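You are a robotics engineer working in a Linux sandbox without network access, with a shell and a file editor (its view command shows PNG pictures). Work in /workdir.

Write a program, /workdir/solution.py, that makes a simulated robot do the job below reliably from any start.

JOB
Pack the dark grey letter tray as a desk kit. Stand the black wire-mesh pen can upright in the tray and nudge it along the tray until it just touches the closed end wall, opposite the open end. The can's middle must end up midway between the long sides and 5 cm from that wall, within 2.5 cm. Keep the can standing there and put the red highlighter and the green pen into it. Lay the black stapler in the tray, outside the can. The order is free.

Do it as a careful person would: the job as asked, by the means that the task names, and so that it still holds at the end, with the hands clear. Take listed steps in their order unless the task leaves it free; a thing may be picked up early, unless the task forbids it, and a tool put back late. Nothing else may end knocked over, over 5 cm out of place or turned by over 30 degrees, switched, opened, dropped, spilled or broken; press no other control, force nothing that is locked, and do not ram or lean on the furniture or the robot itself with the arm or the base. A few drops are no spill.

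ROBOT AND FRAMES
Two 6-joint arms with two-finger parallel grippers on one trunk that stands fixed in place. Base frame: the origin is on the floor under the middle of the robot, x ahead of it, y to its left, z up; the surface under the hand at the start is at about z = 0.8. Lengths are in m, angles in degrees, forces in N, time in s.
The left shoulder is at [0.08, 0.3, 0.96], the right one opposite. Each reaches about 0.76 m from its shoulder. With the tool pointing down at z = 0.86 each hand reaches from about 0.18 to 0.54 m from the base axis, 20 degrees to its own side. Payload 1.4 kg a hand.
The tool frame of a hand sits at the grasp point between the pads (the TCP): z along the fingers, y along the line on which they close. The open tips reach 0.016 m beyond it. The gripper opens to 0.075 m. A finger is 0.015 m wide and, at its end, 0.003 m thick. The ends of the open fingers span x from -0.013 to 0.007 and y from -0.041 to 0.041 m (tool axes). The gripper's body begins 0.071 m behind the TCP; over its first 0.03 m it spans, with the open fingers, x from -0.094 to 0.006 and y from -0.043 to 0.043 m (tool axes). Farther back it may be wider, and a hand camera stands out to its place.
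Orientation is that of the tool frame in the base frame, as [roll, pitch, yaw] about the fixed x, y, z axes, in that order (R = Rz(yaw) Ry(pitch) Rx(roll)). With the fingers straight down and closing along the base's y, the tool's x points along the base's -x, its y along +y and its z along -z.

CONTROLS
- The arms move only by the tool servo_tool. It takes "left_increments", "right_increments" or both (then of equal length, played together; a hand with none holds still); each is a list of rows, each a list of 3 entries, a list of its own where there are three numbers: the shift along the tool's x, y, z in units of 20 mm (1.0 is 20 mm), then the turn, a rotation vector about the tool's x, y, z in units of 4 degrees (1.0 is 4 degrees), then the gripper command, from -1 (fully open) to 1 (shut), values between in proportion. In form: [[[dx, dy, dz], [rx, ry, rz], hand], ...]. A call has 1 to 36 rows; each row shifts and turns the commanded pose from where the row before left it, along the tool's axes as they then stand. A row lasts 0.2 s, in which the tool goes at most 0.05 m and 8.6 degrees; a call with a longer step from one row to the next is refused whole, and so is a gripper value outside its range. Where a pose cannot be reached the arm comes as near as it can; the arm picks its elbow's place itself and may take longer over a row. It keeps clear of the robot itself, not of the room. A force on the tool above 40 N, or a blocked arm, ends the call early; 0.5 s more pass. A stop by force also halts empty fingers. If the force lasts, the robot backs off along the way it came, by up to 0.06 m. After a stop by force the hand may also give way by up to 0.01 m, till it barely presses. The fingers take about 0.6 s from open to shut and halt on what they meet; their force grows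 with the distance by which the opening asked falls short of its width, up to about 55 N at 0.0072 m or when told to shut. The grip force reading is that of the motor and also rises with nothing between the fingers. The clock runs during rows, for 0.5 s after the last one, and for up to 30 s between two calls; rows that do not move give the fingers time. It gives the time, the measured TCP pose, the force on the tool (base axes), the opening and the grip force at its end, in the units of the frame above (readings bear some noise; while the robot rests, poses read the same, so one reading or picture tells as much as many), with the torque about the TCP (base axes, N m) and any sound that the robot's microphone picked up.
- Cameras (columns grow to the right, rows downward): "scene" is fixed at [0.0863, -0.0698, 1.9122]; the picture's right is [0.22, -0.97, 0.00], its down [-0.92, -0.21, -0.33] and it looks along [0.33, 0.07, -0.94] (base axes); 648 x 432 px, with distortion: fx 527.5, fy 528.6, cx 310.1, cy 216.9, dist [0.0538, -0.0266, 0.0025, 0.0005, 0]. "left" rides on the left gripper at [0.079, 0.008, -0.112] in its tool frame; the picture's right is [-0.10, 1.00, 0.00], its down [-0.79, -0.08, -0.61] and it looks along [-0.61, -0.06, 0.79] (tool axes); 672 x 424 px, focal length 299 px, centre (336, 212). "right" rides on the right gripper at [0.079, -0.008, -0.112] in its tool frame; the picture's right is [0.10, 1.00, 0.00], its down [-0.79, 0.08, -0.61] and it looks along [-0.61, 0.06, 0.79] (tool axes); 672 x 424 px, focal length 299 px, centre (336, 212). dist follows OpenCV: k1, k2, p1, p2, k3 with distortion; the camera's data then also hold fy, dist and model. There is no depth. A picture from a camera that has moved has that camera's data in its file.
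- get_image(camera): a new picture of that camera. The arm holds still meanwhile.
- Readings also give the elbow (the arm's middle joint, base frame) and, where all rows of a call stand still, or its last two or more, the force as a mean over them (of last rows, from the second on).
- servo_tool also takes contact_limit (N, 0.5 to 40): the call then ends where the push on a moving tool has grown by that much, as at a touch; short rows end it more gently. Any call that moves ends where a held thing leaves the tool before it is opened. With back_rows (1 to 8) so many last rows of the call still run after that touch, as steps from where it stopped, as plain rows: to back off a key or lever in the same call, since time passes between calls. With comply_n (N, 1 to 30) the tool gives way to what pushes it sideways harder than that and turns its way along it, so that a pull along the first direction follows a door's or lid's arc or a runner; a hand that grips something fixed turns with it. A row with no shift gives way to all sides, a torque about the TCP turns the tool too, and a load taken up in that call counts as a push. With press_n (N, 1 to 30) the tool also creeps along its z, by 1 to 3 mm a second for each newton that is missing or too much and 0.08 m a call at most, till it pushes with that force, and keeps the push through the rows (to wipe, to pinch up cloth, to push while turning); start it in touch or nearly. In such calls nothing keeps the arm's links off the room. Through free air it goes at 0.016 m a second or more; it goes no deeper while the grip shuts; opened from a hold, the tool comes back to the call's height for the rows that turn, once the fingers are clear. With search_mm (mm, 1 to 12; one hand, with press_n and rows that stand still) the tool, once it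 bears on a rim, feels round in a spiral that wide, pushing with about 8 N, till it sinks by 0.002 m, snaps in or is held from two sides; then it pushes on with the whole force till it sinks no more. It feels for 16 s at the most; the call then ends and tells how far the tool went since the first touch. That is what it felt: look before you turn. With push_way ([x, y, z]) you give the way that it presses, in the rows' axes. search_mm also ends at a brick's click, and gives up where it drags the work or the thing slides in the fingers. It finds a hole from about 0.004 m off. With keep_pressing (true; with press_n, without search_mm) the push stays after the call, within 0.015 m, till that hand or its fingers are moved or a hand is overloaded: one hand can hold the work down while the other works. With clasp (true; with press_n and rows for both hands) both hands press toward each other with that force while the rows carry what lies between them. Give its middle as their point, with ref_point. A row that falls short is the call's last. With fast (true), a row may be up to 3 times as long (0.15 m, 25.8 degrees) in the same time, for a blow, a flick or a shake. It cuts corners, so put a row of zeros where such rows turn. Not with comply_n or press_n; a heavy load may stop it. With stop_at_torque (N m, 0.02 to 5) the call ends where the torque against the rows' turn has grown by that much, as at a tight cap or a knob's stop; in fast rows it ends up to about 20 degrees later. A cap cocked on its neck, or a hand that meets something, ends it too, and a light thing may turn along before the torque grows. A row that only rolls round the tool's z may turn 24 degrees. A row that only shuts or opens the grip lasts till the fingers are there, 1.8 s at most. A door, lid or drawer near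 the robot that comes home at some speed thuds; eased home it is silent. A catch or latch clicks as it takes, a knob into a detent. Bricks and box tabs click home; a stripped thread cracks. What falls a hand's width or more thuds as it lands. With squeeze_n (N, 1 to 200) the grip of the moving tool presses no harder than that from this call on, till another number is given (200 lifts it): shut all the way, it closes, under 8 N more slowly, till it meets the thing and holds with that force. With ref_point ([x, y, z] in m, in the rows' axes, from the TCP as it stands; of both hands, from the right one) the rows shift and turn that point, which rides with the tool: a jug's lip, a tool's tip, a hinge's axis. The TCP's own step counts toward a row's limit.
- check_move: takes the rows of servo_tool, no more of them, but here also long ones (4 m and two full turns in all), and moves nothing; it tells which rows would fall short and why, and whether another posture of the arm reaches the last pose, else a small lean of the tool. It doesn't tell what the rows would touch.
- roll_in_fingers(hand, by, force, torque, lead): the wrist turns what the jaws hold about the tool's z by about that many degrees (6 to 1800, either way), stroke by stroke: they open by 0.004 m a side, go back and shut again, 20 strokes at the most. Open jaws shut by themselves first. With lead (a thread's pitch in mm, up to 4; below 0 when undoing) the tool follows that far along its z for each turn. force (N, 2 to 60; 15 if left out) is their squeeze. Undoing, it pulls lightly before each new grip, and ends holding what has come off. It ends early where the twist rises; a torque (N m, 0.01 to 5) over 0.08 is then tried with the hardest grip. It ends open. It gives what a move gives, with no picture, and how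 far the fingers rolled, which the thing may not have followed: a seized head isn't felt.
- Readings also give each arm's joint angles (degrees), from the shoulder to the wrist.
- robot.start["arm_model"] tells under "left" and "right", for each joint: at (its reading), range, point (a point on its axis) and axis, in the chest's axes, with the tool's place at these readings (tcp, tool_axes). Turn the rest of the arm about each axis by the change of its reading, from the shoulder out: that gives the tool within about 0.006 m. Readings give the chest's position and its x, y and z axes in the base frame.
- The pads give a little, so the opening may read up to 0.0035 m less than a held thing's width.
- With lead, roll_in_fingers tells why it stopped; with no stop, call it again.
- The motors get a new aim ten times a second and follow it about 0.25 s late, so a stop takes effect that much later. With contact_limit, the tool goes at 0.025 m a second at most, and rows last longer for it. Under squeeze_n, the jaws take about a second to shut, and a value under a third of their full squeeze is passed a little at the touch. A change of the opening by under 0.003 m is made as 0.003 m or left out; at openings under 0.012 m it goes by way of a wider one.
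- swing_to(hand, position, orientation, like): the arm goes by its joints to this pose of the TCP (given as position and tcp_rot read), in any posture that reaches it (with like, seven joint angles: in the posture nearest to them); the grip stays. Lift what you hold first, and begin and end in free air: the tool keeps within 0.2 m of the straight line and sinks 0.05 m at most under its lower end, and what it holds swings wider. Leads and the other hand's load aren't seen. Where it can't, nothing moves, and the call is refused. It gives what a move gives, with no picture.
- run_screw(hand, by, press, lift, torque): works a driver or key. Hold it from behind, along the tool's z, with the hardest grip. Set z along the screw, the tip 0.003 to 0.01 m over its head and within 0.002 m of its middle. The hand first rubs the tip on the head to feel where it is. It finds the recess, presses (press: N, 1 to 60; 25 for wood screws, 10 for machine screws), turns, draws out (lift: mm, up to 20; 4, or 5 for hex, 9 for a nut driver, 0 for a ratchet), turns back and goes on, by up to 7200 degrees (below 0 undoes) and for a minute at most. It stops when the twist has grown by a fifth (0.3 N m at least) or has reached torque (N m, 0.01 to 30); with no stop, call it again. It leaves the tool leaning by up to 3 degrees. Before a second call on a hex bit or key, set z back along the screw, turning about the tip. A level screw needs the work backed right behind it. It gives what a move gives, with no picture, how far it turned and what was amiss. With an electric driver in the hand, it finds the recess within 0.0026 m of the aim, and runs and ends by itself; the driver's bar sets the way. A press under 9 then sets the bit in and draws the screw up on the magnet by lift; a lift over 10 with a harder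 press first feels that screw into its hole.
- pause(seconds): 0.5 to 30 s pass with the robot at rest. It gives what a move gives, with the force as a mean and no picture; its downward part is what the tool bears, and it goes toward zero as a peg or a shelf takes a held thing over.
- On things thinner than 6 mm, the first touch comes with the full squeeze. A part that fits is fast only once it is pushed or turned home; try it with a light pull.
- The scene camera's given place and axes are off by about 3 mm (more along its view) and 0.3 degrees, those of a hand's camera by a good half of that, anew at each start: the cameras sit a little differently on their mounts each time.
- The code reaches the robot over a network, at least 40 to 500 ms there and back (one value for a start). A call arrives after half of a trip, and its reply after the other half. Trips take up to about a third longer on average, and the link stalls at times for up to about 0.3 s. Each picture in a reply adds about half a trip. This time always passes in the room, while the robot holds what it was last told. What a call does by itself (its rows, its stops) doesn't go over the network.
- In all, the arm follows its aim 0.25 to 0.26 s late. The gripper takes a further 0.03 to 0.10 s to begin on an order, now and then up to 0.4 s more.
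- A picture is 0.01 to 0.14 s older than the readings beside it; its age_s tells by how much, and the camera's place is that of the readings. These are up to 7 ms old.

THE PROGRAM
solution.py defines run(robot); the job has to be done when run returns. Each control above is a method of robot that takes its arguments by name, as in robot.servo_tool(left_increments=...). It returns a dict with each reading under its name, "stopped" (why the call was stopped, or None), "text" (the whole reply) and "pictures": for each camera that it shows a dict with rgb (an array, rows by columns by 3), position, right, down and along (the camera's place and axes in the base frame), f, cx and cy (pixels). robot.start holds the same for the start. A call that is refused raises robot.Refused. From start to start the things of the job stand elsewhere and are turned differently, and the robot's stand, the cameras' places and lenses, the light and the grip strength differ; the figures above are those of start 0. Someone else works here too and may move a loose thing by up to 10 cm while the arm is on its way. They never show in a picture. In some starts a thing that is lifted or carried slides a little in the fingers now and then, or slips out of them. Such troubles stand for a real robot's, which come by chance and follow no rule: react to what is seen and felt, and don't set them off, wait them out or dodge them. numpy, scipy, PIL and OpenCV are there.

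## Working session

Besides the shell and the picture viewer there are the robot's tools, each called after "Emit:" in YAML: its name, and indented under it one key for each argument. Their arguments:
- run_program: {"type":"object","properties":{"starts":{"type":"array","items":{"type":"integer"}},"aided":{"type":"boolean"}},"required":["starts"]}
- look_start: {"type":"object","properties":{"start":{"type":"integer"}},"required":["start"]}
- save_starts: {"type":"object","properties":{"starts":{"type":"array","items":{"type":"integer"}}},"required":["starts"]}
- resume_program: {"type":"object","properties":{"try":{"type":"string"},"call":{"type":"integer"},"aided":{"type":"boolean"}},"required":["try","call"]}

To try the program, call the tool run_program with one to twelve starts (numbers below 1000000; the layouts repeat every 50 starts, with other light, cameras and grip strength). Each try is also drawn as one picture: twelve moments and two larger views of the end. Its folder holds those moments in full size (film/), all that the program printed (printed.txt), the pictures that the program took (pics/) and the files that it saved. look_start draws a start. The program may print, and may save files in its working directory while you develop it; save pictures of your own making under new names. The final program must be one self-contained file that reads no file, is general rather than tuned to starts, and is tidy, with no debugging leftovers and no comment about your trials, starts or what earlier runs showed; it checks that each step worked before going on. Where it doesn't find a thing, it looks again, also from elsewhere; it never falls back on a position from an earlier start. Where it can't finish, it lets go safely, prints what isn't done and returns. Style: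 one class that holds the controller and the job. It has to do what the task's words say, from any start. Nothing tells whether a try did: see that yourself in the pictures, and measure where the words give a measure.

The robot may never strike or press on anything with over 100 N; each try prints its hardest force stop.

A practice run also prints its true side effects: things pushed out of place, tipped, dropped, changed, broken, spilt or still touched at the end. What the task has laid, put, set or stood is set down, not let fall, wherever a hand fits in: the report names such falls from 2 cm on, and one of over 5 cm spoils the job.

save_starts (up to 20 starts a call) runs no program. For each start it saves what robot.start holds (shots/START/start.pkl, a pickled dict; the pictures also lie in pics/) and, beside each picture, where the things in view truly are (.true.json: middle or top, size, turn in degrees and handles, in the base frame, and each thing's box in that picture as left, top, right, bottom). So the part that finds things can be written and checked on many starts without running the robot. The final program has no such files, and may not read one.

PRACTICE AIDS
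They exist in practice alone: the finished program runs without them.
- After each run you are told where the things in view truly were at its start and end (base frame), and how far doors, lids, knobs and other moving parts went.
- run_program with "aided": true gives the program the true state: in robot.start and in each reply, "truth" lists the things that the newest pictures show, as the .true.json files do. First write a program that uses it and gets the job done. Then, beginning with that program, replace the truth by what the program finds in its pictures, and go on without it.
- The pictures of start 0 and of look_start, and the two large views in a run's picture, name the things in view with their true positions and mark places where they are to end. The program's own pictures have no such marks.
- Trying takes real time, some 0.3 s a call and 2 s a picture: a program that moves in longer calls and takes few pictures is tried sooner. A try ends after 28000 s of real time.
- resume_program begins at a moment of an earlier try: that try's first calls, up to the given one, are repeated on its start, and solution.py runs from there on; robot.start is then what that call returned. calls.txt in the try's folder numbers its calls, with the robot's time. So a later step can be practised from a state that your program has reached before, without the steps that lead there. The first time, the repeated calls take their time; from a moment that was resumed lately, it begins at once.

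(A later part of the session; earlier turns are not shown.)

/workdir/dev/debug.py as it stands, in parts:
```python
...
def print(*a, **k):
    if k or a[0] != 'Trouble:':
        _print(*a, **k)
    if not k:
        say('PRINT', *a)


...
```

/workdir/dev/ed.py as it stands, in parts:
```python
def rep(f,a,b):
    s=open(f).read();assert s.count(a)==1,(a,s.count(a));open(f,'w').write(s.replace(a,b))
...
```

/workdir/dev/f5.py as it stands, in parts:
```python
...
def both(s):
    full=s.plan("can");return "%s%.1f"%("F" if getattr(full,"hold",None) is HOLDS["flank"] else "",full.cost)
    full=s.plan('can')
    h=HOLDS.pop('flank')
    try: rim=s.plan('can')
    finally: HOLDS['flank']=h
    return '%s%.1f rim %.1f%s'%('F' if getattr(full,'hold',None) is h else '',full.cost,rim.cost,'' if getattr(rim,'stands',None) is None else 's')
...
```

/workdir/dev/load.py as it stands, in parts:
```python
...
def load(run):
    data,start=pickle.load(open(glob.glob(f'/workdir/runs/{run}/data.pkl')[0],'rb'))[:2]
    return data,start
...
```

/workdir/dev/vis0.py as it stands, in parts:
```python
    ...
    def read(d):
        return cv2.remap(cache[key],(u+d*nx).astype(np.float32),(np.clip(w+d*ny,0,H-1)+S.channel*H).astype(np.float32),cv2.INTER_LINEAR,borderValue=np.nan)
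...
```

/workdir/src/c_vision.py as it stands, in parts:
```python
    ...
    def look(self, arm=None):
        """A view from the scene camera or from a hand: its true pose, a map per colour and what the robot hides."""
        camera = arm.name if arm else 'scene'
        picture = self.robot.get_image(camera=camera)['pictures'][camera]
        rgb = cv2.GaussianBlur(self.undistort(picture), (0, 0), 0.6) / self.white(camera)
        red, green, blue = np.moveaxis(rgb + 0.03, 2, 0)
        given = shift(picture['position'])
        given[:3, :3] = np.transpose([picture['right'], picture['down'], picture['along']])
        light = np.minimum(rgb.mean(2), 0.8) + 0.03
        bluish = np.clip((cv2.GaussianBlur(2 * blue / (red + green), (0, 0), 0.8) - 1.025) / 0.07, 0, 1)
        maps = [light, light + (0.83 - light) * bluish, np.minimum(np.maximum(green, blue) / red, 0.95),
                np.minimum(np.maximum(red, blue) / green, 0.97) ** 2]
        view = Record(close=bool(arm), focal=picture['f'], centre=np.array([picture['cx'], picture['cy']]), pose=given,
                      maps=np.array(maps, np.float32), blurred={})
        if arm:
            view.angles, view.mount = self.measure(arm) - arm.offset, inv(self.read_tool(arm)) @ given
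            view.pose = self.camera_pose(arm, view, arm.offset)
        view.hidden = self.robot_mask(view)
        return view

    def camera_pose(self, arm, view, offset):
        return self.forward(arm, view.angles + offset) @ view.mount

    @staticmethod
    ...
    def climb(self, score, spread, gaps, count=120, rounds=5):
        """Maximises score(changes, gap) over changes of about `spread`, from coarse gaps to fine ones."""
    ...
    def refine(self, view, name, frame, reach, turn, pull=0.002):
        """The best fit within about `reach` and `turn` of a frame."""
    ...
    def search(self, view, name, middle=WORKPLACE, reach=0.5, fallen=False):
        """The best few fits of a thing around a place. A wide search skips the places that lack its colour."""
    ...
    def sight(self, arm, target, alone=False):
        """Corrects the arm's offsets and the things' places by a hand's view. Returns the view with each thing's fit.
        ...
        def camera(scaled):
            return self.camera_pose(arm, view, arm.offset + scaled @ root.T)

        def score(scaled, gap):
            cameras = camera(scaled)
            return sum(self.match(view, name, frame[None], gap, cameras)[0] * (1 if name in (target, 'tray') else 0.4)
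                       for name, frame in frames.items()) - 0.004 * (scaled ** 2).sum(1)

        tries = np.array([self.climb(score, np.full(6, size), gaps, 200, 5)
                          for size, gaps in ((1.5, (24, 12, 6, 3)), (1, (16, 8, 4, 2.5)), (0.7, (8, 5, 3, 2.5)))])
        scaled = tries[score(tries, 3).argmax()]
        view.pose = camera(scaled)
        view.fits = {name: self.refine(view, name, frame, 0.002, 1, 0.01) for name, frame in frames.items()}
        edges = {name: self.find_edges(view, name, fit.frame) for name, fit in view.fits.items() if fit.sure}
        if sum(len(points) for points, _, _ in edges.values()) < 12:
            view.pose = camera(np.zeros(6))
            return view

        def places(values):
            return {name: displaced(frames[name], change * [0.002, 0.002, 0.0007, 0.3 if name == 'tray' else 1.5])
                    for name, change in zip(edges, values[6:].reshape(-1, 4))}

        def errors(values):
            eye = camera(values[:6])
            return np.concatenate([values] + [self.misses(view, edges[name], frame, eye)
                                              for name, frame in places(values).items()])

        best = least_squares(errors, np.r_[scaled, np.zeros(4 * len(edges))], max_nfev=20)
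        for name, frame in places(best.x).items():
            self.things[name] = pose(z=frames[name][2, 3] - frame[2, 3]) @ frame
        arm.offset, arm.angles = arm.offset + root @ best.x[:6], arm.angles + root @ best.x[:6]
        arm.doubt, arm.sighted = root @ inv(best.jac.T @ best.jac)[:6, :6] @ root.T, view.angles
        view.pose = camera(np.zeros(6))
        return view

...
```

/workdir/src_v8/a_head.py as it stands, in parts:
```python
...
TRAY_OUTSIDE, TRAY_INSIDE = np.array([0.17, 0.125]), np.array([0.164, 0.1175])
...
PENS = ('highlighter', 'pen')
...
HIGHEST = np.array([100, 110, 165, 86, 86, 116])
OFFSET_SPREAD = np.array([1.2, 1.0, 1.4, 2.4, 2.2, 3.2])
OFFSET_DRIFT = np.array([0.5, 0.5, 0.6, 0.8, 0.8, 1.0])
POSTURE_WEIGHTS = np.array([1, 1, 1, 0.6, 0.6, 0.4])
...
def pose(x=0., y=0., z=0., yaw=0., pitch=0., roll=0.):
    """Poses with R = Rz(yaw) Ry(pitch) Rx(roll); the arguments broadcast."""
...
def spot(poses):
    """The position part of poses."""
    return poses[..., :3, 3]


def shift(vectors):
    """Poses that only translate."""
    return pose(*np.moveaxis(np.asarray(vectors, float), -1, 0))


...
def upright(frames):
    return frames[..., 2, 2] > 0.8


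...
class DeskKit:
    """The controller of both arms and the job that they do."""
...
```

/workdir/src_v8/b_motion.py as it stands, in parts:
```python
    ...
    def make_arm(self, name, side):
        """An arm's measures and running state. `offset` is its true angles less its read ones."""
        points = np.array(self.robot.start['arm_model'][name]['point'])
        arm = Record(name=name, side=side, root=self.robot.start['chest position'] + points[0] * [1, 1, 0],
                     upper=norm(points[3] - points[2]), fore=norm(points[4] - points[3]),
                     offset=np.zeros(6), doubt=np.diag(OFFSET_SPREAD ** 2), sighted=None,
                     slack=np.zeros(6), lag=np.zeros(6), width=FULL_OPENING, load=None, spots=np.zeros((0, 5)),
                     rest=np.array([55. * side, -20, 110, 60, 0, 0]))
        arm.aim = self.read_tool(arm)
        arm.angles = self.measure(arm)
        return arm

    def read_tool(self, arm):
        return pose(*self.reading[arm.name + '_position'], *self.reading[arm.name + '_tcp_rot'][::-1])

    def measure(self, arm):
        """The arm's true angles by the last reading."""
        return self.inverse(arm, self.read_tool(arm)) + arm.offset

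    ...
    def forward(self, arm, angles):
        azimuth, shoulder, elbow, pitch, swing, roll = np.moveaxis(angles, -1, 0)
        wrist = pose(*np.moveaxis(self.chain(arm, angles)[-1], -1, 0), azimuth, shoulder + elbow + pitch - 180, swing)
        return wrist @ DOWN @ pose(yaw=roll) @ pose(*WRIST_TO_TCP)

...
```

View /workdir/v/a.png

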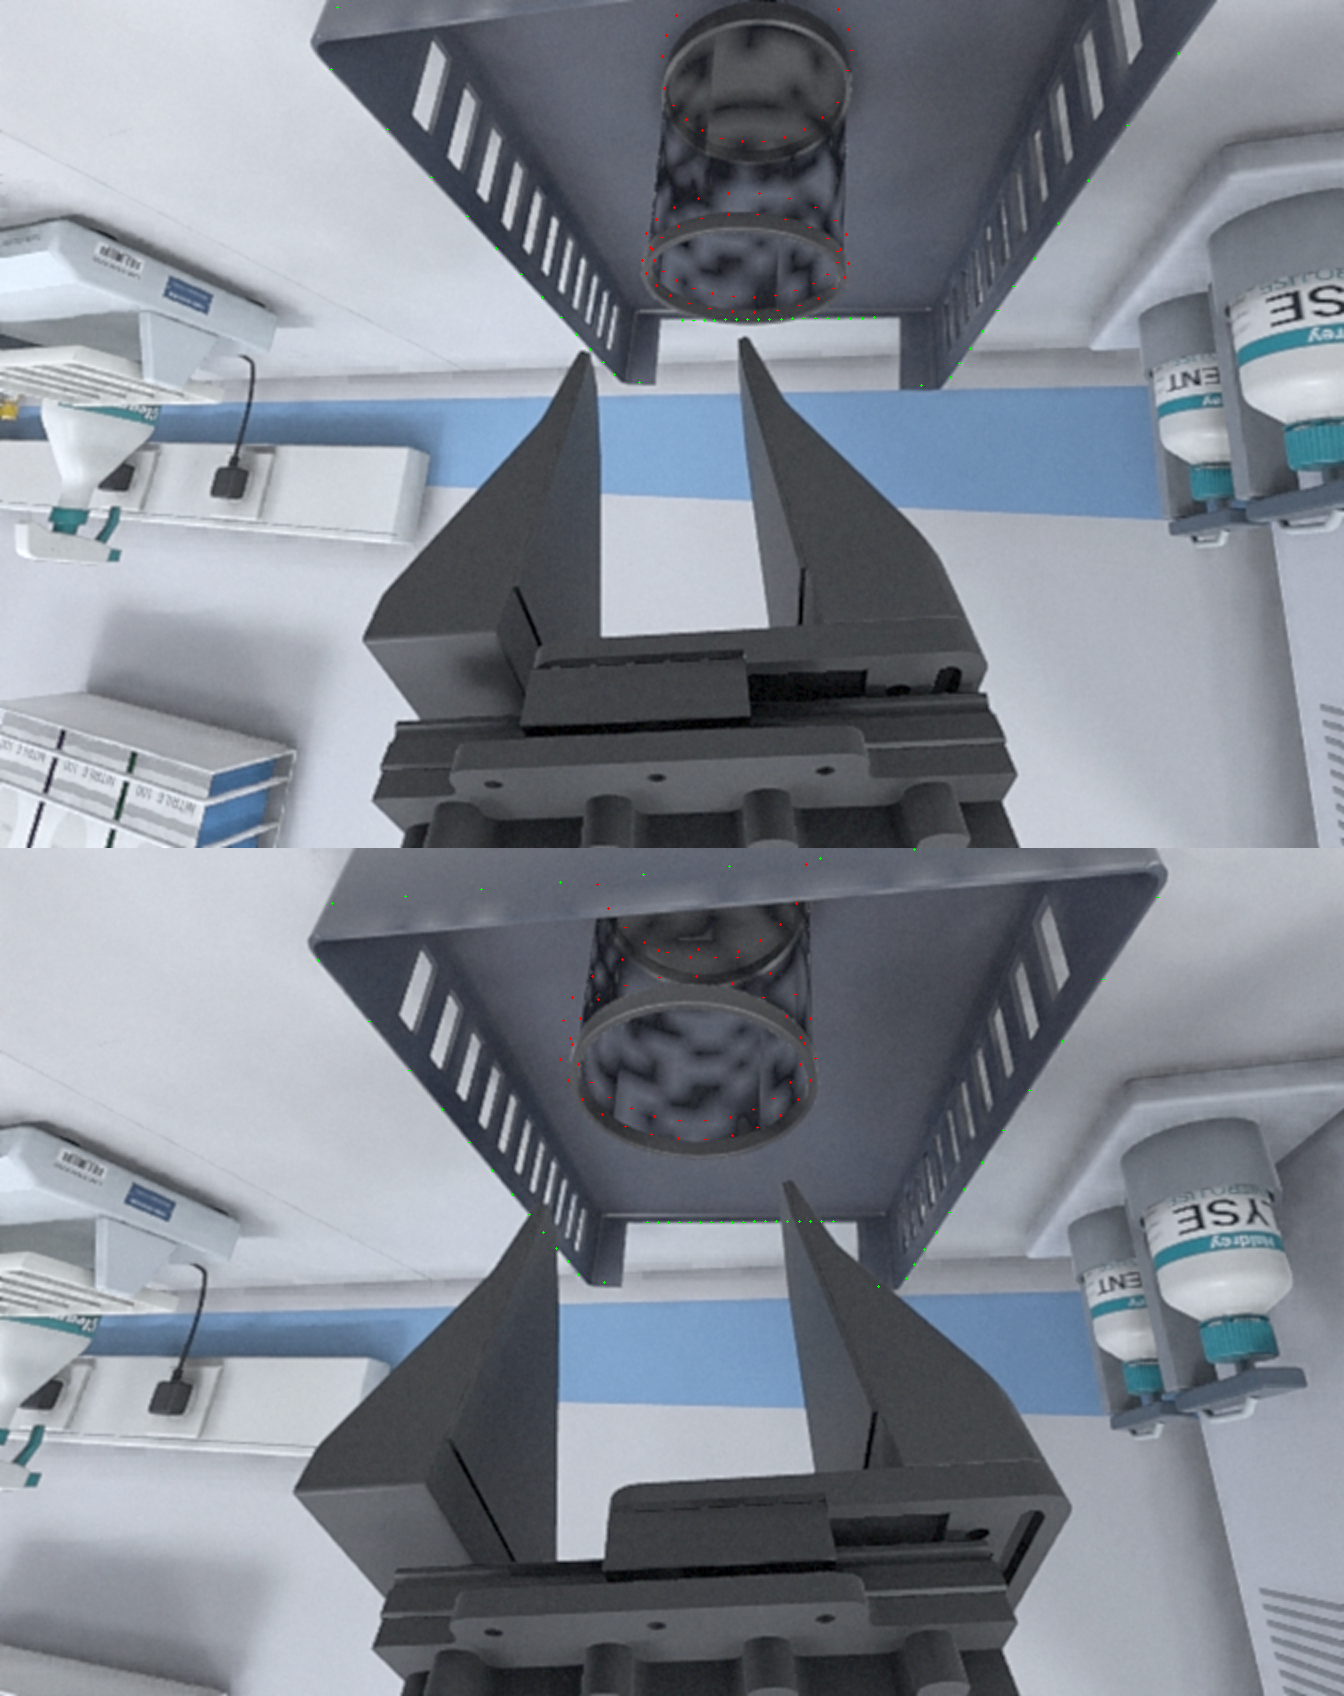

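```bash
cd /workdir && ls runs/*/data.pkl | sed 's/runs.//; s/_start.*//' | uniq -c | tr '\n' ' '; echo; for f in f1 f2 f3 f4 f5; do echo "--- $f"; head -c 1800 dev/$f.py; done; tail -5 dev/f4a.txt; df -h /workdir | tail -1
```

```text
      3 006       4 007       4 008       4 009       8 010       7 011      10 012      12 013      12 014       1 015       1 016       1 017      12 018       1 019       8 022       2 023      12 026       3 028 
--- f1
from mock import *
rng=np.random.default_rng(int(sys.argv[1]))
def fallen(s,rng):
    while True:
        a=spot(s.things['can']);b=spot(s.things['tray'])
        p=a+(b-a)*rng.uniform(0,1)**3+np.r_[rng.normal(0,0.06,2),0];yaw=rng.uniform(0,360)
        f=pose(p[0],p[1],TABLE+TRAY_FLOOR*s.in_tray(p[None])[0],yaw)@pose(-CAN_HEIGHT/2,0,CAN_RADIUS,pitch=90)
        c,r=s.balls('can')
        if (s.distance(apply(f,c),('can','table','floor'))-r).min()>0 and s.from_clutter(p)>0.04: return f,p,yaw
if __name__=='__main__':
  for i in rng.permutation(40)[:int(sys.argv[2])]:
    s=kit(i);s.can_stands=s.rate_can_stands();cs=s.can_stands;s.rate_can_stands=lambda:cs;c0=s.things['can']
    o=''
    for k in range(4):
        s.things['can']=c0;f,p,yaw=fallen(s,rng);s.things['can']=f
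        try:
            pl=s.plan('can')
            if pl.cost>16.5: raise RuntimeError
            r='%s%.1f%s'%(pl.arm.name[0],pl.cost,'' if pl.stands is None else 'F' if pl.hold is HOLDS['flank'] else 's')
        except RuntimeError: r='FAIL'
        o+=' | %s %4.0f %s %s'%((p[:2]*1e3).round(),(yaw+180)%360-180,'T' if s.in_tray(p[None])[0] else ' ',r)
    print(i,o,flush=True)
--- f2
from load import *
from mont import mont
ims=[]
FLIP=inv(LYING)@pose(yaw=180)@LYING
disc=np.vstack([circle(r,0.001,n) for r,n in((0.008,6),(0.018,12),(0.028,18))])
for run in sys.argv[1:]:
    data,start=load(run);s=None
    for d in data:
        t=d['truth'].get('pen pot')
        if not t or abs(t.get('tilt',0)-90)>6 or t['centre'][2]>0.846 or any(a['load'] for a in d['arms']): continue
        for a in d['arms']: a['load']=None
        s,arm,view=restore(start,d,s)
        f=pose(*t['centre'][:2],t['centre'][2]-0.04,t['yaw']-90)@LYING
        fit=s.refine(view,'can',f,0.006,4)
        if fit.seen<0.3: continue
        fit2=s.refine(view,'can',fit.frame@FLIP,0.003,2)
        ends=np.array([fit.frame,fit.frame@FLIP])
        v=s.sample(view,s.project(view,apply(ends,disc)),BLACK)
        line=spot(view.pose)-spot(ends);c=np.abs(line@fit.frame[:3,2])/norm(line,axis=1)
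        print(run,d['call'],d['cam'],d['where'][:18],'bear %.0f'%bearing(fit.frame[:3,2]),'score %.2f %.2f'%(fit.score,fit2.score),'disc',np.nanmean(v,1).round(2),'p75',np.nanpercentile(v,75,axis=1).round(2),'seen',np.isfinite(v).mean(1).round(1),'cos',c.round(2))
        im=image(d,1.3,0.8);p=s.project(view,np.array(t['centre']));h=int(view.focal*0.085/norm(line[0]))
        im=cv2.getRectSubPix(im,(2*h,2*h),tuple(map(float,p)));im=cv2.resize(im,(200,200),interpolation=cv2.INTER_CUBIC)
        cv2.putText(im,str(d['call']),(2,14),0,0.5,(0,255,255));ims.append(im)
ims=ims[:36];ims+=[ims[0]*0]*(-len(ims)%6)
cv2.imwrite('v/m.png',np.vstack([np.hstack(ims[i:i+6]) for i in range(0,len(ims),6)]))
--- f3
from load import *
FLIP=inv(LYING)@pose(yaw=180)@LYING
for run in sys.argv[1:]:
    data,start=load(run);s=None
    for d in data:
        t=d['truth'].get('pen pot')
        if d['cam']=='scene' or not t or abs(t.get('tilt',0)-90)>6 or t['centre'][2]>0.846 or any(a['load'] for a in d['arms']): continue
        s,arm,view=restore(start,d,s)
        f=pose(*t['centre'][:2],t['centre'][2]-0.04,t['yaw']-90)@LYING
        o=[]
        for k in (f,f@FLIP):
            s.things['can']=k
            fit=s.find_resting(view,'can',ground('can',k),0.08,())
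            o.append('none' if fit is None else 'UP' if upright(fit.frame) else '%.0f(%.2f,%.0fmm)'%(bearing(fit.frame[:3,2])-bearing(f[:3,2]),fit.score,1e3*norm(ground('can',fit.frame)-ground('can',f))))
        print(run,d['call'],d['where'][:18],o)
--- f4
from mock import *
S={**pickle.load(open('statea.pkl','rb')),**pickle.load(open('stateb.pkl','rb'))}
def dropped(s,name,rng,intray):
    a=spot(s.first_places[name]);b=spot(s.things['can'])
    for k in range(2000):
        p=a+(b-a)*rng.uniform(0,1)+np.r_[rng.normal(0,0.05,2),0];yaw=rng.uniform(0,360)
        t=s.in_tray(p[None])[0]
        if t!=intray: continue
        f=pose(p[0],p[1],TABLE+TRAY_FLOOR*t,yaw)
        c,r=s.balls(name);pts=apply(f,c)
        gap=(s.distance(pts,(name,'table','floor','gear'))-r).min()
        if gap>0 and s.in_tray(pts).all()==t and s.in_tray(pts).any()==t and s.from_clutter(p)>0.02 and p[0]>s.front-0.02: return f,p,yaw,gap
def cases(seed,n,intray):
    rng=np.random.default_rng(seed)
    for i in rng.permutation(40)[:n]:
        s=kit(i);things,done=S[i]
        for k in range(4):
            s.things=dict(things);s.done=set(done);name=PENS[k%2]
            r=dropped(s,name,rng,intray)
            if r:
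                s.things[name]=r[0];yield i,k,s,name,r
if __name__=='__main__':
    o='';bad=tot=0
    for i,k,s,name,(f,p,yaw,gap) in cases(int(sys.argv[1]),int(sys.argv[2]),sys.argv[3]=='T'):
        pl=s.plan(name);r='%.0f'%pl.cost
        if pl.cost>UNFIT:
            c=s.plan('stapler',direct=False).cost;del s.things['stapler'];pl=s.plan(name);r+=' S%.0f %.0f'%(c,pl.cost)
        bad+=np.array([pl.cost>16,pl.cost>27])
        tot+=1
        if k==0: o+='\n%2d'%i
        o+=' | %s %.0f,%.0f g%.0f %s'%(name[0],*p[:2]*1e3,gap*1e3,r)
    print(o,'\nfail',bad,'of',tot)
--- f5
from f1 import *
import load
def both(s):
    full=s.plan("can");return "%s%.1f"%("F" if getattr(full,"hold",None) is HOLDS["flank"] else "",full.cost)
    full=s.plan('can')
    h=HOLDS.pop('flank')
    try: rim=s.plan('can')
    finally: HOLDS['flank']=h
    return '%s%.1f rim %.1f%s'%('F' if getattr(full,'hold',None) is h else '',full.cost,rim.cost,'' if getattr(rim,'stands',None) is None else 's')
for i,(x,y,b) in ((39,(619,45,-71)),(34,(702,-324,176)),(34,(702,-324,-4)),(38,(628,-237,-46)),(36,(722,-119,100)),(36,(722,-119,-80))):
    s=kit(i);s.things['can']=pose(x/1e3,y/1e3,TABLE,b)@LYING
    print(i,x,y,b,both(s),flush=True)
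for i in rng.permutation(40)[:10]:
    s=kit(i);s.can_stands=s.rate_can_stands();cs=s.can_stands;s.rate_can_stands=lambda:cs;c0=s.things['can']
    o=''
    for k in range(4):
        s.things['can']=c0;f,p,yaw=fallen(s,rng);s.things['can']=f
        o+=' | %s %4.0f %s %s'%((p[:2]*1e3).round(),(yaw+180)%360-180,'T' if s.in_tray(p[None])[0] else ' ',both(s))
    print(i,o,flush=True)
 6 | h 749,-26 g2 29 S29 29 | p 664,74 g1 32 S31 23 | h 657,76 g1 34 S31 25 | p 738,146 g5 51 S31 51
22 | h 736,115 g22 31 S3 6 | p 615,103 g23 23 S3 23 | h 635,165 g22 8 | p 728,98 g8 27 S3 27
15 | h 615,66 g12 25 S5 25 | p 619,135 g3 20 S5 20 | h 702,103 g4 15 S5 15 | p 605,93 g22 20 S5 20
16 | h 614,-68 g3 10 | p 585,8 g5 7 | h 560,-56 g5 21 S2 14 | p 626,30 g14 7 
fail [18  7] of 40
/dev/vda        252G   15G   67G  18% /
```

```bash
cd /workdir && cat > dev/q2.py <<'E'
import glob,re,numpy as np
rows=[];jumps=[]
for f in sorted(glob.glob('runs/02*_start*/log.txt')+glob.glob('runs/019*_start*/log.txt')):
    e=[];j=[];off=0
    for l in open(f):
        m=re.search(r'can in tray \[(\S+) (\S+) (\S+)\] true \[(\S+) (\S+) (\S+)\]',l)
        if m and 'can^' in l and 'FALLEN' not in l:
            v=np.array(m.groups(),float)
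            if abs(v[1])<100 and abs(v[0])<160 and v[2]==4: e.append(v[:2]-v[3:5])
        m=re.search(r'sight #(\d+) (\w) (\S+).*off \[(.*?)\] jump \[(\S+) (\S+) (\S+)\]',l)
        if m:
            off=max(off,np.abs(np.array(m[4].split(),float)[1:3]).max())
            if int(m[1])>21: j.append([float(x) for x in m.groups()[4:]])
    if e and j:
        e=np.array(e);j=np.array(j);rows+=list(e);jumps+=list(j)
        if np.abs(e).max()>5 or np.abs(j).max()>14: print(f[5:-8],'can x err',e[:,0].astype(int),'max jump',np.abs(j).max(0),'off',off)
rows=np.array(rows);jumps=np.array(jumps)
print(len(rows),np.percentile(np.abs(rows),[50,90,97,99],axis=0).T)
print(len(jumps),np.percentile(np.abs(jumps),[50,90,97,99,99.7],axis=0).T)
E
python3 dev/q2.py
```

```text
019_start19 can x err [ 0  1 -1  1  0  0 -1  0  2  0  0] max jump [15. 12.  8.] off 4.1
022_start27 can x err [ 0  0  0  0 -1 -1 -1] max jump [ 9.  8. 22.] off 5.4
022_start28 can x err [-4 -5 -2 -3 -2 -4  1 -1 -1 -4 -2] max jump [8. 9. 8.] off 4.4
022_start30 can x err [-10  -1  -2  -2  -1  -1  -2  -1] max jump [ 9.  8. 10.] off 3.2
022_start31 can x err [-2 -1 -2  1  1  0  0 -2] max jump [7. 7. 7.] off 3.9
023_start37 can x err [ 3  0 -2 -1  1] max jump [7. 7. 9.] off 2.6
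026_start25 can x err [-4  0 -1  0 -2  0  1  1] max jump [ 5. 17.  6.] off 2.3
026_start36 can x err [2 4 4 3 3 3] max jump [ 8. 22. 13.] off 5.6
026_start76 can x err [6 0 1 0 0 4] max jump [ 6. 12.  4.] off 3.2
026_start77 can x err [ 1 -2 -1  0 -1] max jump [ 6. 13. 15.] off 5.5
028_start106 can x err [-5 -5 -6  1  0 -1 -2  1 -1] max jump [ 9.  7. 12.] off 5.3
028_start113 can x err [-12  -9 -12  -4  -3   2   0  -1  -2   0] max jump [10. 13. 19.] off 8.4
180 [[ 1.    4.    5.63 10.42]
 [ 2.    5.    6.    9.  ]]
1103 [[ 1.     3.     6.     8.     9.694]
 [ 1.     5.     7.     9.    13.   ]
 [ 1.     5.     8.    10.98  13.   ]]
```

```bash
cd /workdir && export OMP_NUM_THREADS=1 OPENBLAS_NUM_THREADS=1 && python3 - <<'E'
import sys;sys.path.insert(0,'dev')
from load import *
for r in ('014_start0','018_start12','022_start27','028_start113'):
    try:
        data,start=load(r)
    except Exception as e:
        print(r,e);continue
    print(r,len(data),list(data[5].keys()),Counter(d['tag'] for d in data))
    print([(d['call'],d['cam'][0],d['tag'],d.get('target')) for d in data[:24]])
print(sorted(glob.glob('runs/01[48]*/data.pkl')))
E
```

```text
014_start0 75 ['cam', 'call', 'pic', 'truth', 'reading', 'things', 'done', 'tag', 'target', 'where', 'scores', 'held', 'arms'] Counter({'sight': 49, 'approach': 13, 'survey': 10, 'sight_load': 2, 'calibrate': 1})
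[(5, 's', 'survey', None), (6, 's', 'calibrate', None), (9, 'l', 'sight', ('tray', {})), (12, 'l', 'sight', ('tray', {})), (16, 'r', 'sight', ('tray', {})), (19, 'r', 'sight', ('tray', {})), (21, 's', 'survey', ('tray', {})), (25, 'r', 'sight', ('can', {})), (27, 's', 'approach', ('can', {})), (29, 'r', 'sight', ('can', {})), (31, 'r', 'sight', ('can', {})), (38, 's', 'survey', ('can', {})), (42, 'l', 'sight', ('can', {})), (44, 's', 'approach', ('can', {})), (46, 'l', 'sight', ('can', {})), (48, 'l', 'sight', ('can', {})), (55, 's', 'survey', ('can', {})), (59, 'l', 'sight', ('can', {})), (61, 's', 'approach', ('can', {})), (63, 'l', 'sight', ('can', {})), (65, 'l', 'sight', ('can', {})), (70, 'l', 'sight_load', ('can', {})), (73, 'l', 'sight', ('tray', {})), (75, 's', 'approach', ('tray', {}))]
018_start12 list index out of range
022_start27 75 ['cam', 'call', 'pic', 'truth', 'reading', 'things', 'done', 'tag', 'target', 'where', 'scores', 'held', 'arms'] Counter({'sight': 52, 'approach': 11, 'survey': 9, 'sight_load': 2, 'calibrate': 1})
[(5, 's', 'survey', None), (6, 's', 'calibrate', None), (9, 'l', 'sight', ('tray', {})), (12, 'l', 'sight', ('tray', {})), (16, 'r', 'sight', ('tray', {})), (19, 'r', 'sight', ('tray', {})), (22, 's', 'survey', ('tray', {})), (26, 'l', 'sight', ('can', {})), (28, 's', 'approach', ('can', {})), (30, 'l', 'sight', ('can', {})), (32, 'l', 'sight', ('can', {})), (37, 'l', 'sight_load', ('can', {})), (40, 'l', 'sight', ('tray', {})), (42, 's', 'approach', ('tray', {})), (43, 'l', 'sight_load', ('tray', {})), (45, 'l', 'sight', ('tray', {})), (47, 'l', 'sight', ('tray', {})), (53, 's', 'survey', ('tray', {})), (56, 'l', 'sight', ('tray', {'alone': True})), (61, 'l', 'sight', ('can', {})), (63, 's', 'approach', ('can', {})), (65, 'l', 'sight',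 ('can', {})), (67, 'l', 'sight', ('can', {})), (76, 's', 'survey', ('can', {}))]
028_start113 107 ['cam', 'call', 'pic', 'truth', 'reading', 'things', 'done', 'tag', 'target', 'where', 'scores', 'held', 'arms'] Counter({'sight': 69, 'approach': 18, 'survey': 14, 'sight_load': 4, 'calibrate': 1, 'set_aside': 1})
[(5, 's', 'survey', None), (6, 's', 'calibrate', None), (9, 'l', 'sight', ('tray', {})), (12, 'l', 'sight', ('tray', {})), (16, 'r', 'sight', ('tray', {})), (19, 'r', 'sight', ('tray', {})), (21, 's', 'survey', ('tray', {})), (25, 'l', 'sight', ('can', {})), (27, 's', 'approach', ('can', {})), (29, 'l', 'sight', ('can', {})), (31, 'l', 'sight', ('can', {})), (36, 'l', 'sight_load', ('can', {})), (39, 'l', 'sight', ('tray', {})), (41, 's', 'approach', ('tray', {})), (42, 'l', 'sight_load', ('tray', {})), (44, 'l', 'sight', ('tray', {})), (46, 'l', 'sight', ('tray', {})), (52, 's', 'survey', ('tray', {})), (55, 'l', 'sight', ('tray', {'alone': True})), (60, 'l', 'sight', ('can', {})), (62, 's', 'approach', ('can', {})), (64, 'l', 'sight', ('can', {})), (66, 'l', 'sight', ('can', {})), (76, 's', 'survey', ('can', {}))]
['runs/014_start0/data.pkl', 'runs/014_start1/data.pkl', 'runs/014_start11/data.pkl', 'runs/014_start12/data.pkl', 'runs/014_start15/data.pkl', 'runs/014_start16/data.pkl', 'runs/014_start17/data.pkl', 'runs/014_start20/data.pkl', 'runs/014_start23/data.pkl', 'runs/014_start3/data.pkl', 'runs/014_start59/data.pkl', 'runs/014_start8/data.pkl', 'runs/018_start14/data.pkl', 'runs/018_start18/data.pkl', 'runs/018_start19/data.pkl', 'runs/018_start21/data.pkl', 'runs/018_start22/data.pkl', 'runs/018_start5/data.pkl', 'runs/018_start52/data.pkl', 'runs/018_start54/data.pkl', 'runs/018_start56/data.pkl', 'runs/018_start57/data.pkl', 'runs/018_start60/data.pkl',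 'runs/018_start63/data.pkl']
```

```bash
cd /workdir && export OMP_NUM_THREADS=1 OPENBLAS_NUM_THREADS=1 && cat dev/ed.py && python3 - <<'E'
import sys;sys.path.insert(0,'dev')
from ed import *
rep(H,"""OFFSET_SPREAD = np.array([1.2, 1.0, 1.4, 2.4, 2.2, 3.2])
OFFSET_DRIFT = np.array([0.5, 0.5, 0.6, 0.8, 0.8, 1.0])""","""OFFSET_SPREAD = np.array([1.2, 1.0, 1.4, 2.4, 2.2, 3.2, 0.004, 0.004])
OFFSET_DRIFT = np.array([0.5, 0.5, 0.6, 0.8, 0.8, 1.0, 0.0005, 0.0005])""")
rep(M,'''        """An arm's measures and running state. `offset` is its true angles less its read ones."""''',
'''        """An arm's measures and running state.

        `offset` is its true angles less its read ones, and `bias` is how far the scene camera's error shifts its
        place among the things. `doubt` is the covariance of both.
        """''')
rep(M,"offset=np.zeros(6), doubt=","offset=np.zeros(6), bias=np.zeros(3), doubt=")
rep(M,"return pose(*self.reading[arm.name + '_position'], *self","return pose(*(self.reading[arm.name + '_position'] + arm.bias), *self")
rep(V,"given = shift(picture['position'])","given = shift(picture['position'] + (arm.bias if arm else np.zeros(3)))")
rep(V,"""            view.pose = self.camera_pose(arm, view, arm.offset)
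""","""            view.pose = self.camera_pose(arm, view, np.zeros(8))
""")
rep(V,"""    def camera_pose(self, arm, view, offset):
        return self.forward(arm, view.angles + offset) @ view.mount
""","""    def camera_pose(self, arm, view, changes):
        \"\"\"Where the hand camera stood for a view, with changes to the arm's offset and bias.\"\"\"
        tool = self.forward(arm, view.angles + arm.offset + changes[..., :6])
        return pose(changes[..., 6], changes[..., 7]) @ tool @ view.mount
""")
rep(V,"return self.camera_pose(arm, view, arm.offset + scaled @ root.T)","return self.camera_pose(arm, view, scaled @ root.T)")
rep(V,"self.climb(score, np.full(6, size), gaps, 200, 5)","self.climb(score, np.full(8, size), gaps, 200, 5)")
rep(V,"""            view.pose = camera(np.zeros(6))
            return view
""","""            view.pose = camera(np.zeros(8))
            return view
""")
rep(V,"values[6:].reshape(-1, 4)","values[8:].reshape(-1, 4)")
rep(V,"eye = camera(values[:6])","eye = camera(values[:8])")
rep(V,"""        arm.offset, arm.angles = arm.offset + root @ best.x[:6], arm.angles + root @ best.x[:6]
        arm.doubt, arm.sighted = root @ inv(best.jac.T @ best.jac)[:6, :6] @ root.T, view.angles
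        view.pose = camera(np.zeros(6))
""","""        view.pose = camera(best.x[:8])
        turns, step = np.split(np.r_[root @ best.x[:8], 0], [6])
        arm.offset, arm.angles = arm.offset + turns, arm.angles + turns
        arm.bias, arm.root, arm.aim = arm.bias + step, arm.root + step, shift(step) @ arm.aim
        arm.doubt, arm.sighted = root @ inv(best.jac.T @ best.jac)[:8, :8] @ root.T, view.angles
""")
E
cat > dev/replay.py <<'E'
# replay.py srcdir tag [true] runs... : replays the sightings; saves tool poses relative to the target
import sys,pickle,glob,os
src,tag=sys.argv[1:3];runs=sys.argv[3:]
TRUE=tag.startswith('ref')
exec(''.join(open('/workdir/%s/%s'%(src,f)).read() for f in('a_head.py','b_motion.py','c_vision.py','d_job.py','e_tail.py')))
if os.environ.get('PATCH'): exec(os.environ['PATCH'])
NAMES={'can':'pen pot','highlighter':'highlighter','pen':'pen','stapler':'stapler'}
def true_things(T):
    out={}
    t=T.get('letter tray') or T.get('top letter tray')
    if t: c=t.get('centre',t.get('top'));out['tray']=pose(c[0],c[1],0.8,t['yaw']+90)
    for n,k in NAMES.items():
        if k in T and (n in PENS or abs(T[k].get('tilt',0) or 0)<4): c=T[k]['centre'];out[n]=pose(c[0],c[1],T[k]['foot_top_z'][0],T[k]['yaw'])
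    return out
os.makedirs('/workdir/v/rp',exist_ok=True)
for run_ in runs:
    data,start=pickle.load(open('/workdir/runs/%s/data.pkl'%run_,'rb'))[:2]
    r=Record(start=start);s=DeskKit(r);out={};fresh=True;lastT={}
    for d in data:
        if d['cam']=='scene':
            fresh|=d['tag'] in('survey','set_aside');continue
        if d['tag']!='sight': continue
        r.get_image=lambda camera:{'pictures':{camera:d['pic']}}
        s.reading=d['reading'];s.done=set(d['done']);T=true_things(d['truth'])
        target,kw=d['target'];arm=s.arms[d['cam']=='right']
        for a,v in zip(s.arms,d['arms']):
            a.load=v['load'] and Record(**v['load']);a.angles=s.measure(a)
        things={}
        for n,f in d['things'].items():
            moved=n not in T or n not in lastT or norm(spot(T[n])-spot(lastT[n]))>0.0015 or n not in s.things
            inside=n in('can','stapler') and n in T and 'tray' in T and (np.abs(spot(inv(T['tray'])@T[n])[:2])<TRAY_INSIDE).all()
            near=n in T and norm((spot(T[n])-spot(f))[:2])<0.02 and upright(f)
            if TRUE and near: things[n]=T[n]
            elif moved or (fresh and not inside): things[n]=f
            else: things[n]=s.things[n]
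        s.things=things;lastT=T;fresh=False
        ok=target in T and norm((spot(T[target])-spot(things[target]))[:2])<0.02
        before=s.forward(arm,s.measure(arm)),spot(s.things[target])
        view=s.sight(arm,target,**kw)
        after=s.forward(arm,s.measure(arm)),spot(s.things[target])
        rec=dict(where=d['where'],target=target,ok=ok,before=before,after=after,offset=arm.offset.copy(),bias=getattr(arm,'bias',0),cam=d['cam'],fits={n:(f.score,f.seen) for n,f in view.fits.items()})
        if kw.get('alone') and 'tray' in T:
            for n in('can','stapler'):
                if n in T and n in s.things and (np.abs(spot(inv(T['tray'])@T[n])[:2])<TRAY_INSIDE).all():
                    want=s.things['tray']@inv(T['tray'])@T[n]
                    fit=s.refine(view,n,want,0.008,3,0)
                    if fit.sure and fit.seen>0.3:
                        s.things[n]=fit.frame
                        rec[n]=spot(inv(s.things['tray'])@fit.frame)-spot(inv(T['tray'])@T[n])
        out[d['call']]=rec
    pickle.dump(out,open('/workdir/v/rp/%s_%s.pkl'%(tag,run_),'wb'))
E
time python3 dev/replay.py src_v8 ref 028_start113 & time python3 dev/replay.py src new 028_start113; wait; python3 dev/replay.py src_v8 old 028_start113
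python3 - <<'E'
import pickle,numpy as np
np.set_printoptions(suppress=True,linewidth=200,precision=1)
R={t:pickle.load(open('v/rp/%s_028_start113.pkl'%t,'rb')) for t in('ref','old','new')}
for c,r in R['ref'].items():
    if 'descend' in r['where']: continue
    ref=r['after'][0][:3,3]-r['after'][1]
    print(c,r['cam'][0],r['where'][:10],*['| %s %s %s %s'%(R[t][c]['offset'][1:4],((R[t][c]['before'][0][:3,3]-R[t][c]['before'][1]-ref)*1e3).round().astype(int),(R[t][c]['can'][:2]*1e3).round() if 'can' in R[t][c] else '',np.round(np.array(R[t][c]['bias'])*1e3)[:2] if t=='new' else '') for t in R])
E
```

```text
def rep(f,a,b):
    s=open(f).read();assert s.count(a)==1,(a,s.count(a));open(f,'w').write(s.replace(a,b))
def cut(f,a,b,new):
    s=open(f).read();i=s.index(a);j=s.index(b,i) if b else len(s);open(f,'w').write(s[:i]+new+s[j:])
H='src/a_head.py';M='src/b_motion.py';V='src/c_vision.py';J='src/d_job.py';T='src/e_tail.py'
9 l show<calib | [-0.6 -0.2 -1.6] [ -6   1 -10]   | [-0.9 -0.  -1. ] [  0   1 -10]   | [-0.7 -0.1 -1.3] [  0   1 -10]  [-4. -2.]
12 l show<calib | [-0.8  0.  -1.1] [3 3 1]   | [-1.3  0.5 -0.8] [ 5 -1  1]   | [-0.9  0.3 -1.2] [4 0 0]  [-5. -2.]
16 r show<calib | [-1.   0.1  0. ] [ 2  3 -7]   | [-1.4 -0.1  1. ] [ 9  3 -7]   | [-1.2 -0.   0.5] [ 9  3 -7]  [-4. -0.]
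19 r show<calib | [-0.7  1.4 -1.6] [ 6 -7  7]   | [-1.2  1.8 -1.2] [ 7 -8 10]   | [-0.3  0.9 -1.5] [ 5 -8  9]  [-8. -0.]
25 l show<appro | [-0.6  0.2 -1.5] [-1 -2  2]   | [-1.2  1.  -1.1] [ 1 -3  4]   | [-0.7  0.5 -1.4] [ 0 -4  3]  [-5. -1.]
39 l show<appro | [-0.9  0.6 -1.7] [-2  2 -4]   | [-1.5  1.5 -1.5] [ 3  0 -4]   | [-0.8  0.4 -1.4] [ 2  2 -4]  [-5.  0.]
55 l check<find | [-0.8  0.4 -1.8] [ 0 -1 -1] [-10.   2.]  | [-1.5  1.4 -2. ] [ 2 -1 -1] [-13.   2.]  | [-0.6  0.2 -1.8] [ 0  0 -1] [-11.   2.] [-5.  0.]
60 l show<appro | [-1.   0.9 -1.1] [5 0 2]   | [-0.8  1.  -2.1] [-3  3  4]   | [-0.2 -0.  -1.9] [-4  4  2]  [-3.  1.]
79 l check<find | [-2.5  3.4 -3.6] [ 3  5 -5] [-2.  1.]  | [-1.3  1.5 -2.3] [12  2 -4] [-9.  0.]  | [-1.8  2.1 -2.4] [11  1 -3] [-2.  1.] [-3.  1.]
84 l show<appro | [-2.6  4.1 -3.7] [ 5 -3  3]   | [-1.2  1.7 -2.4] [ 1 -1  1]   | [-1.7  2.4 -2.9] [ 0 -2  2]  [-4.  1.]
103 l check<find | [-3.4  5.1 -4.7] [ 1 -2 -5] [ 1. -0.]  | [-1.2  1.2 -2.3] [12 -4 -3] [-12.   0.]  | [-1.5  1.8 -2.9] [ 8 -4 -4] [-7.  0.] [-4.  1.]
108 l show<appro | [-3.5  6.  -4.7] [ 3 -1  4]   | [-0.8  1.3 -2.5] [-1  0  2]   | [-1.1  1.8 -3.1] [-1 -1  2]  [-4.  1.]
127 l check<find | [-3.9  6.4 -5.4] [ 4  1 -4] [-0. -3.]  | [-2.6  2.9 -2.2] [18 -1  1] [-5. -3.]  | [-2.4  3.1 -2.9] [14  0  1] [-2. -2.] [-4.  0.]
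132 l show<appro | [-4.2  3.7 -3.2] [ -3   2 -13]   | [-4.1  2.6 -1.3] [ 7 -2 -3]   | [-3.2  2.2 -1.9] [ 5 -2 -4]  [-5.  1.]
145 l show<appro | [-2.6  4.  -2.9] [ 0 -3 17]   | [-2.6  4.  -2.9] [ 1 -3 19]   | [-2.   3.2 -2.9] [ 0 -2 14]  [-6.  1.]
161 l check<find | [-3.2  4.1 -3.6] [-1  1 -5]   | [-3.7  4.7 -3.2] [ 4  0 -5]   | [-2.7  3.4 -3.3] [ 2  1 -5]  [-6.  1.]
166 r check<find | [-0.9  1.3 -1.1] [ 3  0 -2]   | [-1.3  1.7 -1. ] [ 1  2 -1]   | [-0.5  0.8 -1.2] [ 2  0 -2]  [-8. -0.]
171 l show<appro | [-3.5  5.4 -3.4] [ 7 -6  3]   | [-3.9  5.6 -2.5] [ 3 -8  5]   | [-2.5  3.9 -3.5] [ 1 -6  3]  [-9.  1.]
194 l check<find | [-4.5  6.1 -5. ] [-6  1 -8]   | [-4.9  6.3 -4.1] [-3  1 -7]   | [-2.8  3.7 -4.2] [ 1 -1 -4]  [-10.   1.]
199 l show<appro | [-3.7  6.  -5.4] [ 2 -7  3]   | [-4.1  6.4 -5.8] [  2 -16   5]   | [-2.1  3.6 -4.7] [-1 -4  2]  [-10.   2.]
214 l show<appro | [-3.5  5.7 -4.9] [ 1  6 -1]   | [-3.8  6.1 -4.9] [7 5 0]   | [-2.2  3.4 -3.9] [-1 -8  0]  [-10.   2.]
230 l check<find | [-4.1  5.7 -4.6] [ 4  2 -6] [-4. -0.]  | [-4.9  6.6 -3.9] [ 9  3 -6] [-3. -1.]  | [-2.7  3.4 -3.6] [ 1  0 -5] [-3. -1.] [-10.   2.]
235 l show<appro | [-3.4  6.3 -4.9] [ 1 -3 12]   | [-3.9  7.2 -5.2] [-4 -7 12]   | [-1.6  3.4 -4.2] [-5 -3  9]  [-10.   2.]
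253 l check<find | [-4.1  6.  -5.1] [-1  2 -8] [1. 0.]  | [-5.   7.3 -5.5] [ 5  1 -8] [1. 0.]  | [-2.6  3.7 -4.1] [ 5  1 -4] [1. 0.] [-9.  2.]
258 l show<appro | [-3.7  6.4 -5. ] [3 2 6]   | [-4.7  8.  -5. ] [5 2 7]   | [-2.2  3.8 -4. ] [0 2 4]  [-9.  2.]
276 l check<find | [-4.1  6.5 -5.4] [ 2 -1 -5] [-0.  0.]  | [-5.   7.8 -5.5] [ 4 -2 -6] [-0.  1.]  | [-2.4  3.5 -3.9] [ 4 -2 -3] [-1.  0.] [-9.  2.]
281 l show<appro | [-3.7  6.1 -5.6] [-2  1  1]   | [-4.5  7.1 -5.6] [-2  0  1]   | [-2.   3.2 -3.9] [-1 -4  1]  [-10.   1.]
294 l show<appro | [-2.7  6.  -5.2] [ 2 -1  4]   | [-3.6  7.2 -5.1] [  3 -11   5]   | [-1.3  3.  -3.6] [-3 -3  3]  [-10.   1.]
309 l check<find | [-3.7  5.7 -4.9] [ 3  2 -8] [1. 1.]  | [-4.7  7.2 -4.9] [ 3  4 -7] [1. 2.]  | [-2.1  2.9 -3.5] [ 4  2 -6] [1. 1.] [-10.   1.]
314 r show<appro | [-1.9  2.2 -2.4] [-3  0 -4]   | [-2.8  3.7 -2.9] [ 0  0 -3]   | [-1.1  1.2 -2.3] [-1 -2 -5]  [-11.   2.]
327 r show<appro | [-1.6  2.4 -1.1] [0 5 5]   | [-2.8  3.8 -1.4] [3 3 4]   | [-1.1  1.2 -1. ] [-1  4  5]  [-11.   2.]
343 l check<find | [-4.   5.5 -4.8] [ 1  1 -3] [-1. -0.]  | [-5.   6.9 -4.8] [ 0  0 -3] [-3. -0.]  | [-2.4  3.  -3.5] [ 1 -1 -1] [-3. -0.] [-10.   1.]
349 l show<appro | [-3.6  5.4 -5.7] [0 6 2]   | [-4.5  6.5 -6.2] [-1 10  4]   | [-2.   3.  -4.4] [-2  1  3]  [-10.  -0.]
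363 l show<appro | [-2.5  3.6 -4. ] [-4 -4  5]   | [-3.5  4.7 -4.3] [-7 -7  3]   | [-1.2  1.8 -3.4] [-5  1  2]  [-10.   0.]
378 l check<find | [-2.8  3.8 -3.2] [ 5 -2  0] [ 2. -5.]  | [-4.   5.4 -3.6] [ 7 -2  1] [ 1. -5.]  | [-1.5  1.9 -2.7] [ 5 -3 -1] [ 1. -5.] [-11.   1.]
real	0m43.495s
user	0m42.551s
sys	0m0.291s

real	0m45.026s
user	1m26.591s
sys	0m0.555s
```

```bash
cd /workdir && export OMP_NUM_THREADS=1 OPENBLAS_NUM_THREADS=1 && A=$(ls -d runs/0{18,22,26}_start* runs/028_start1{06,26} | sed 's/runs.//'); echo $A | wc -w; echo $A > v/runs.txt; (python3 dev/replay.py src_v8 old $A > v/o1.txt 2>&1; python3 dev/replay.py src_v8 ref $(echo $A | cut -d' ' -f1-17) >> v/o1.txt 2>&1 ) & (python3 dev/replay.py src new $A > v/o2.txt 2>&1; python3 dev/replay.py src_v8 ref $(echo $A | cut -d' ' -f18-) >> v/o2.txt 2>&1); wait; cat v/o1.txt v/o2.txt
```

```text
34
Still running in the background as job /tmp/bash_jobs.1000/457d5493485f (pid 21034).
```

```bash
cd /workdir; ls v/rp | sed 's/_.*//' | uniq -c; cat v/o1.txt v/o2.txt; ls /tmp/bash_jobs.1000/457d5493485f; pgrep -af replay.py | cut -c1-80
```

```text
     35 new
     35 old
     35 ref
pid
rc
stderr
stdout
waiter
```

```bash
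cd /workdir && cat > dev/rpe.py <<'E'
import pickle,numpy as np,sys,glob
np.set_printoptions(suppress=True,linewidth=200,precision=1)
runs=[f.split('ref_')[1][:-4] for f in sorted(glob.glob('v/rp/ref_*'))]
L=lambda t,r:pickle.load(open('v/rp/%s_%s.pkl'%(t,r),'rb'))
for t in sys.argv[1:]:
    pre,post,can,jump=[],[],[],[]
    for r in runs:
        try: A=L(t,r)
        except FileNotFoundError: continue
        R=L('ref',r)
        for c,a in A.items():
            if 'calib' in a['where'] or not a['ok']: continue
            ref=R[c]['after'][0][:3,3]-R[c]['after'][1]
            if 'descend' not in a['where']:
                pre.append(a['before'][0][:3,3]-a['before'][1]-ref)
                jump.append(a['before'][0][:3,3]-a['after'][0][:3,3])
            else: post.append(a['after'][0][:3,3]-a['after'][1]-ref)
            if 'can' in a: can.append(a['can'][:2])
    print('==',t)
    for n,v in(('pre',pre),('jump',jump),('post',post),('can',can)):
        v=np.array(v)*1e3;print(n,len(v),'mean',v.mean(0),'rms',np.sqrt((v**2).mean(0)),'p97',np.percentile(abs(v),97,axis=0),'max',abs(v).max(0))
E
python3 dev/rpe.py ref old new
```

```text
== ref
pre 707 mean [0.2 0.1 0. ] rms [3.3 3.9 4.3] p97 [ 7.9  8.9 10.1] max [15.2 26.6 22.7]
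jump 707 mean [0.1 0.1 0. ] rms [2.8 3.6 4.3] p97 [ 7.3  8.4 10.1] max [12.9 25.1 22.7]
post 795 mean [0. 0. 0.] rms [0. 0. 0.] p97 [0. 0. 0.] max [0. 0. 0.]
can 267 mean [-0.1  0.8] rms [2.3 2.4] p97 [5.4 4.8] max [11.9  8.8]
== old
pre 690 mean [ 0.5 -0.   0.3] rms [4.  4.4 4.4] p97 [ 9.4 10.1 10.3] max [18.4 23.9 19.1]
jump 690 mean [ 0.2  0.1 -0. ] rms [2.8 3.8 4.3] p97 [ 7.3  8.8 10.5] max [12.  18.5 19.9]
post 764 mean [ 0.1 -0.1  0.1] rms [1.5 1.7 1.4] p97 [4.2 3.7 3.1] max [ 6.9 21.8 12.5]
can 267 mean [-0.3  1. ] rms [2.6 2.7] p97 [6.4 5.6] max [12.7  9.7]
== new
pre 690 mean [ 0.2 -0.2  0.1] rms [3.7 3.9 3.7] p97 [8.8 9.  8.3] max [15.2 25.4 14. ]
jump 690 mean [ 0.  0. -0.] rms [2.7 3.1 3.7] p97 [6.4 7.4 8.5] max [11.7 16.2 14.6]
post 764 mean [ 0.  -0.1  0. ] rms [1.5 1.8 1.1] p97 [4.3 3.9 2.8] max [ 8.1 22.6 11. ]
can 267 mean [-0.1  0.9] rms [2.4 2.4] p97 [5.9 5. ] max [11.6  6. ]
```

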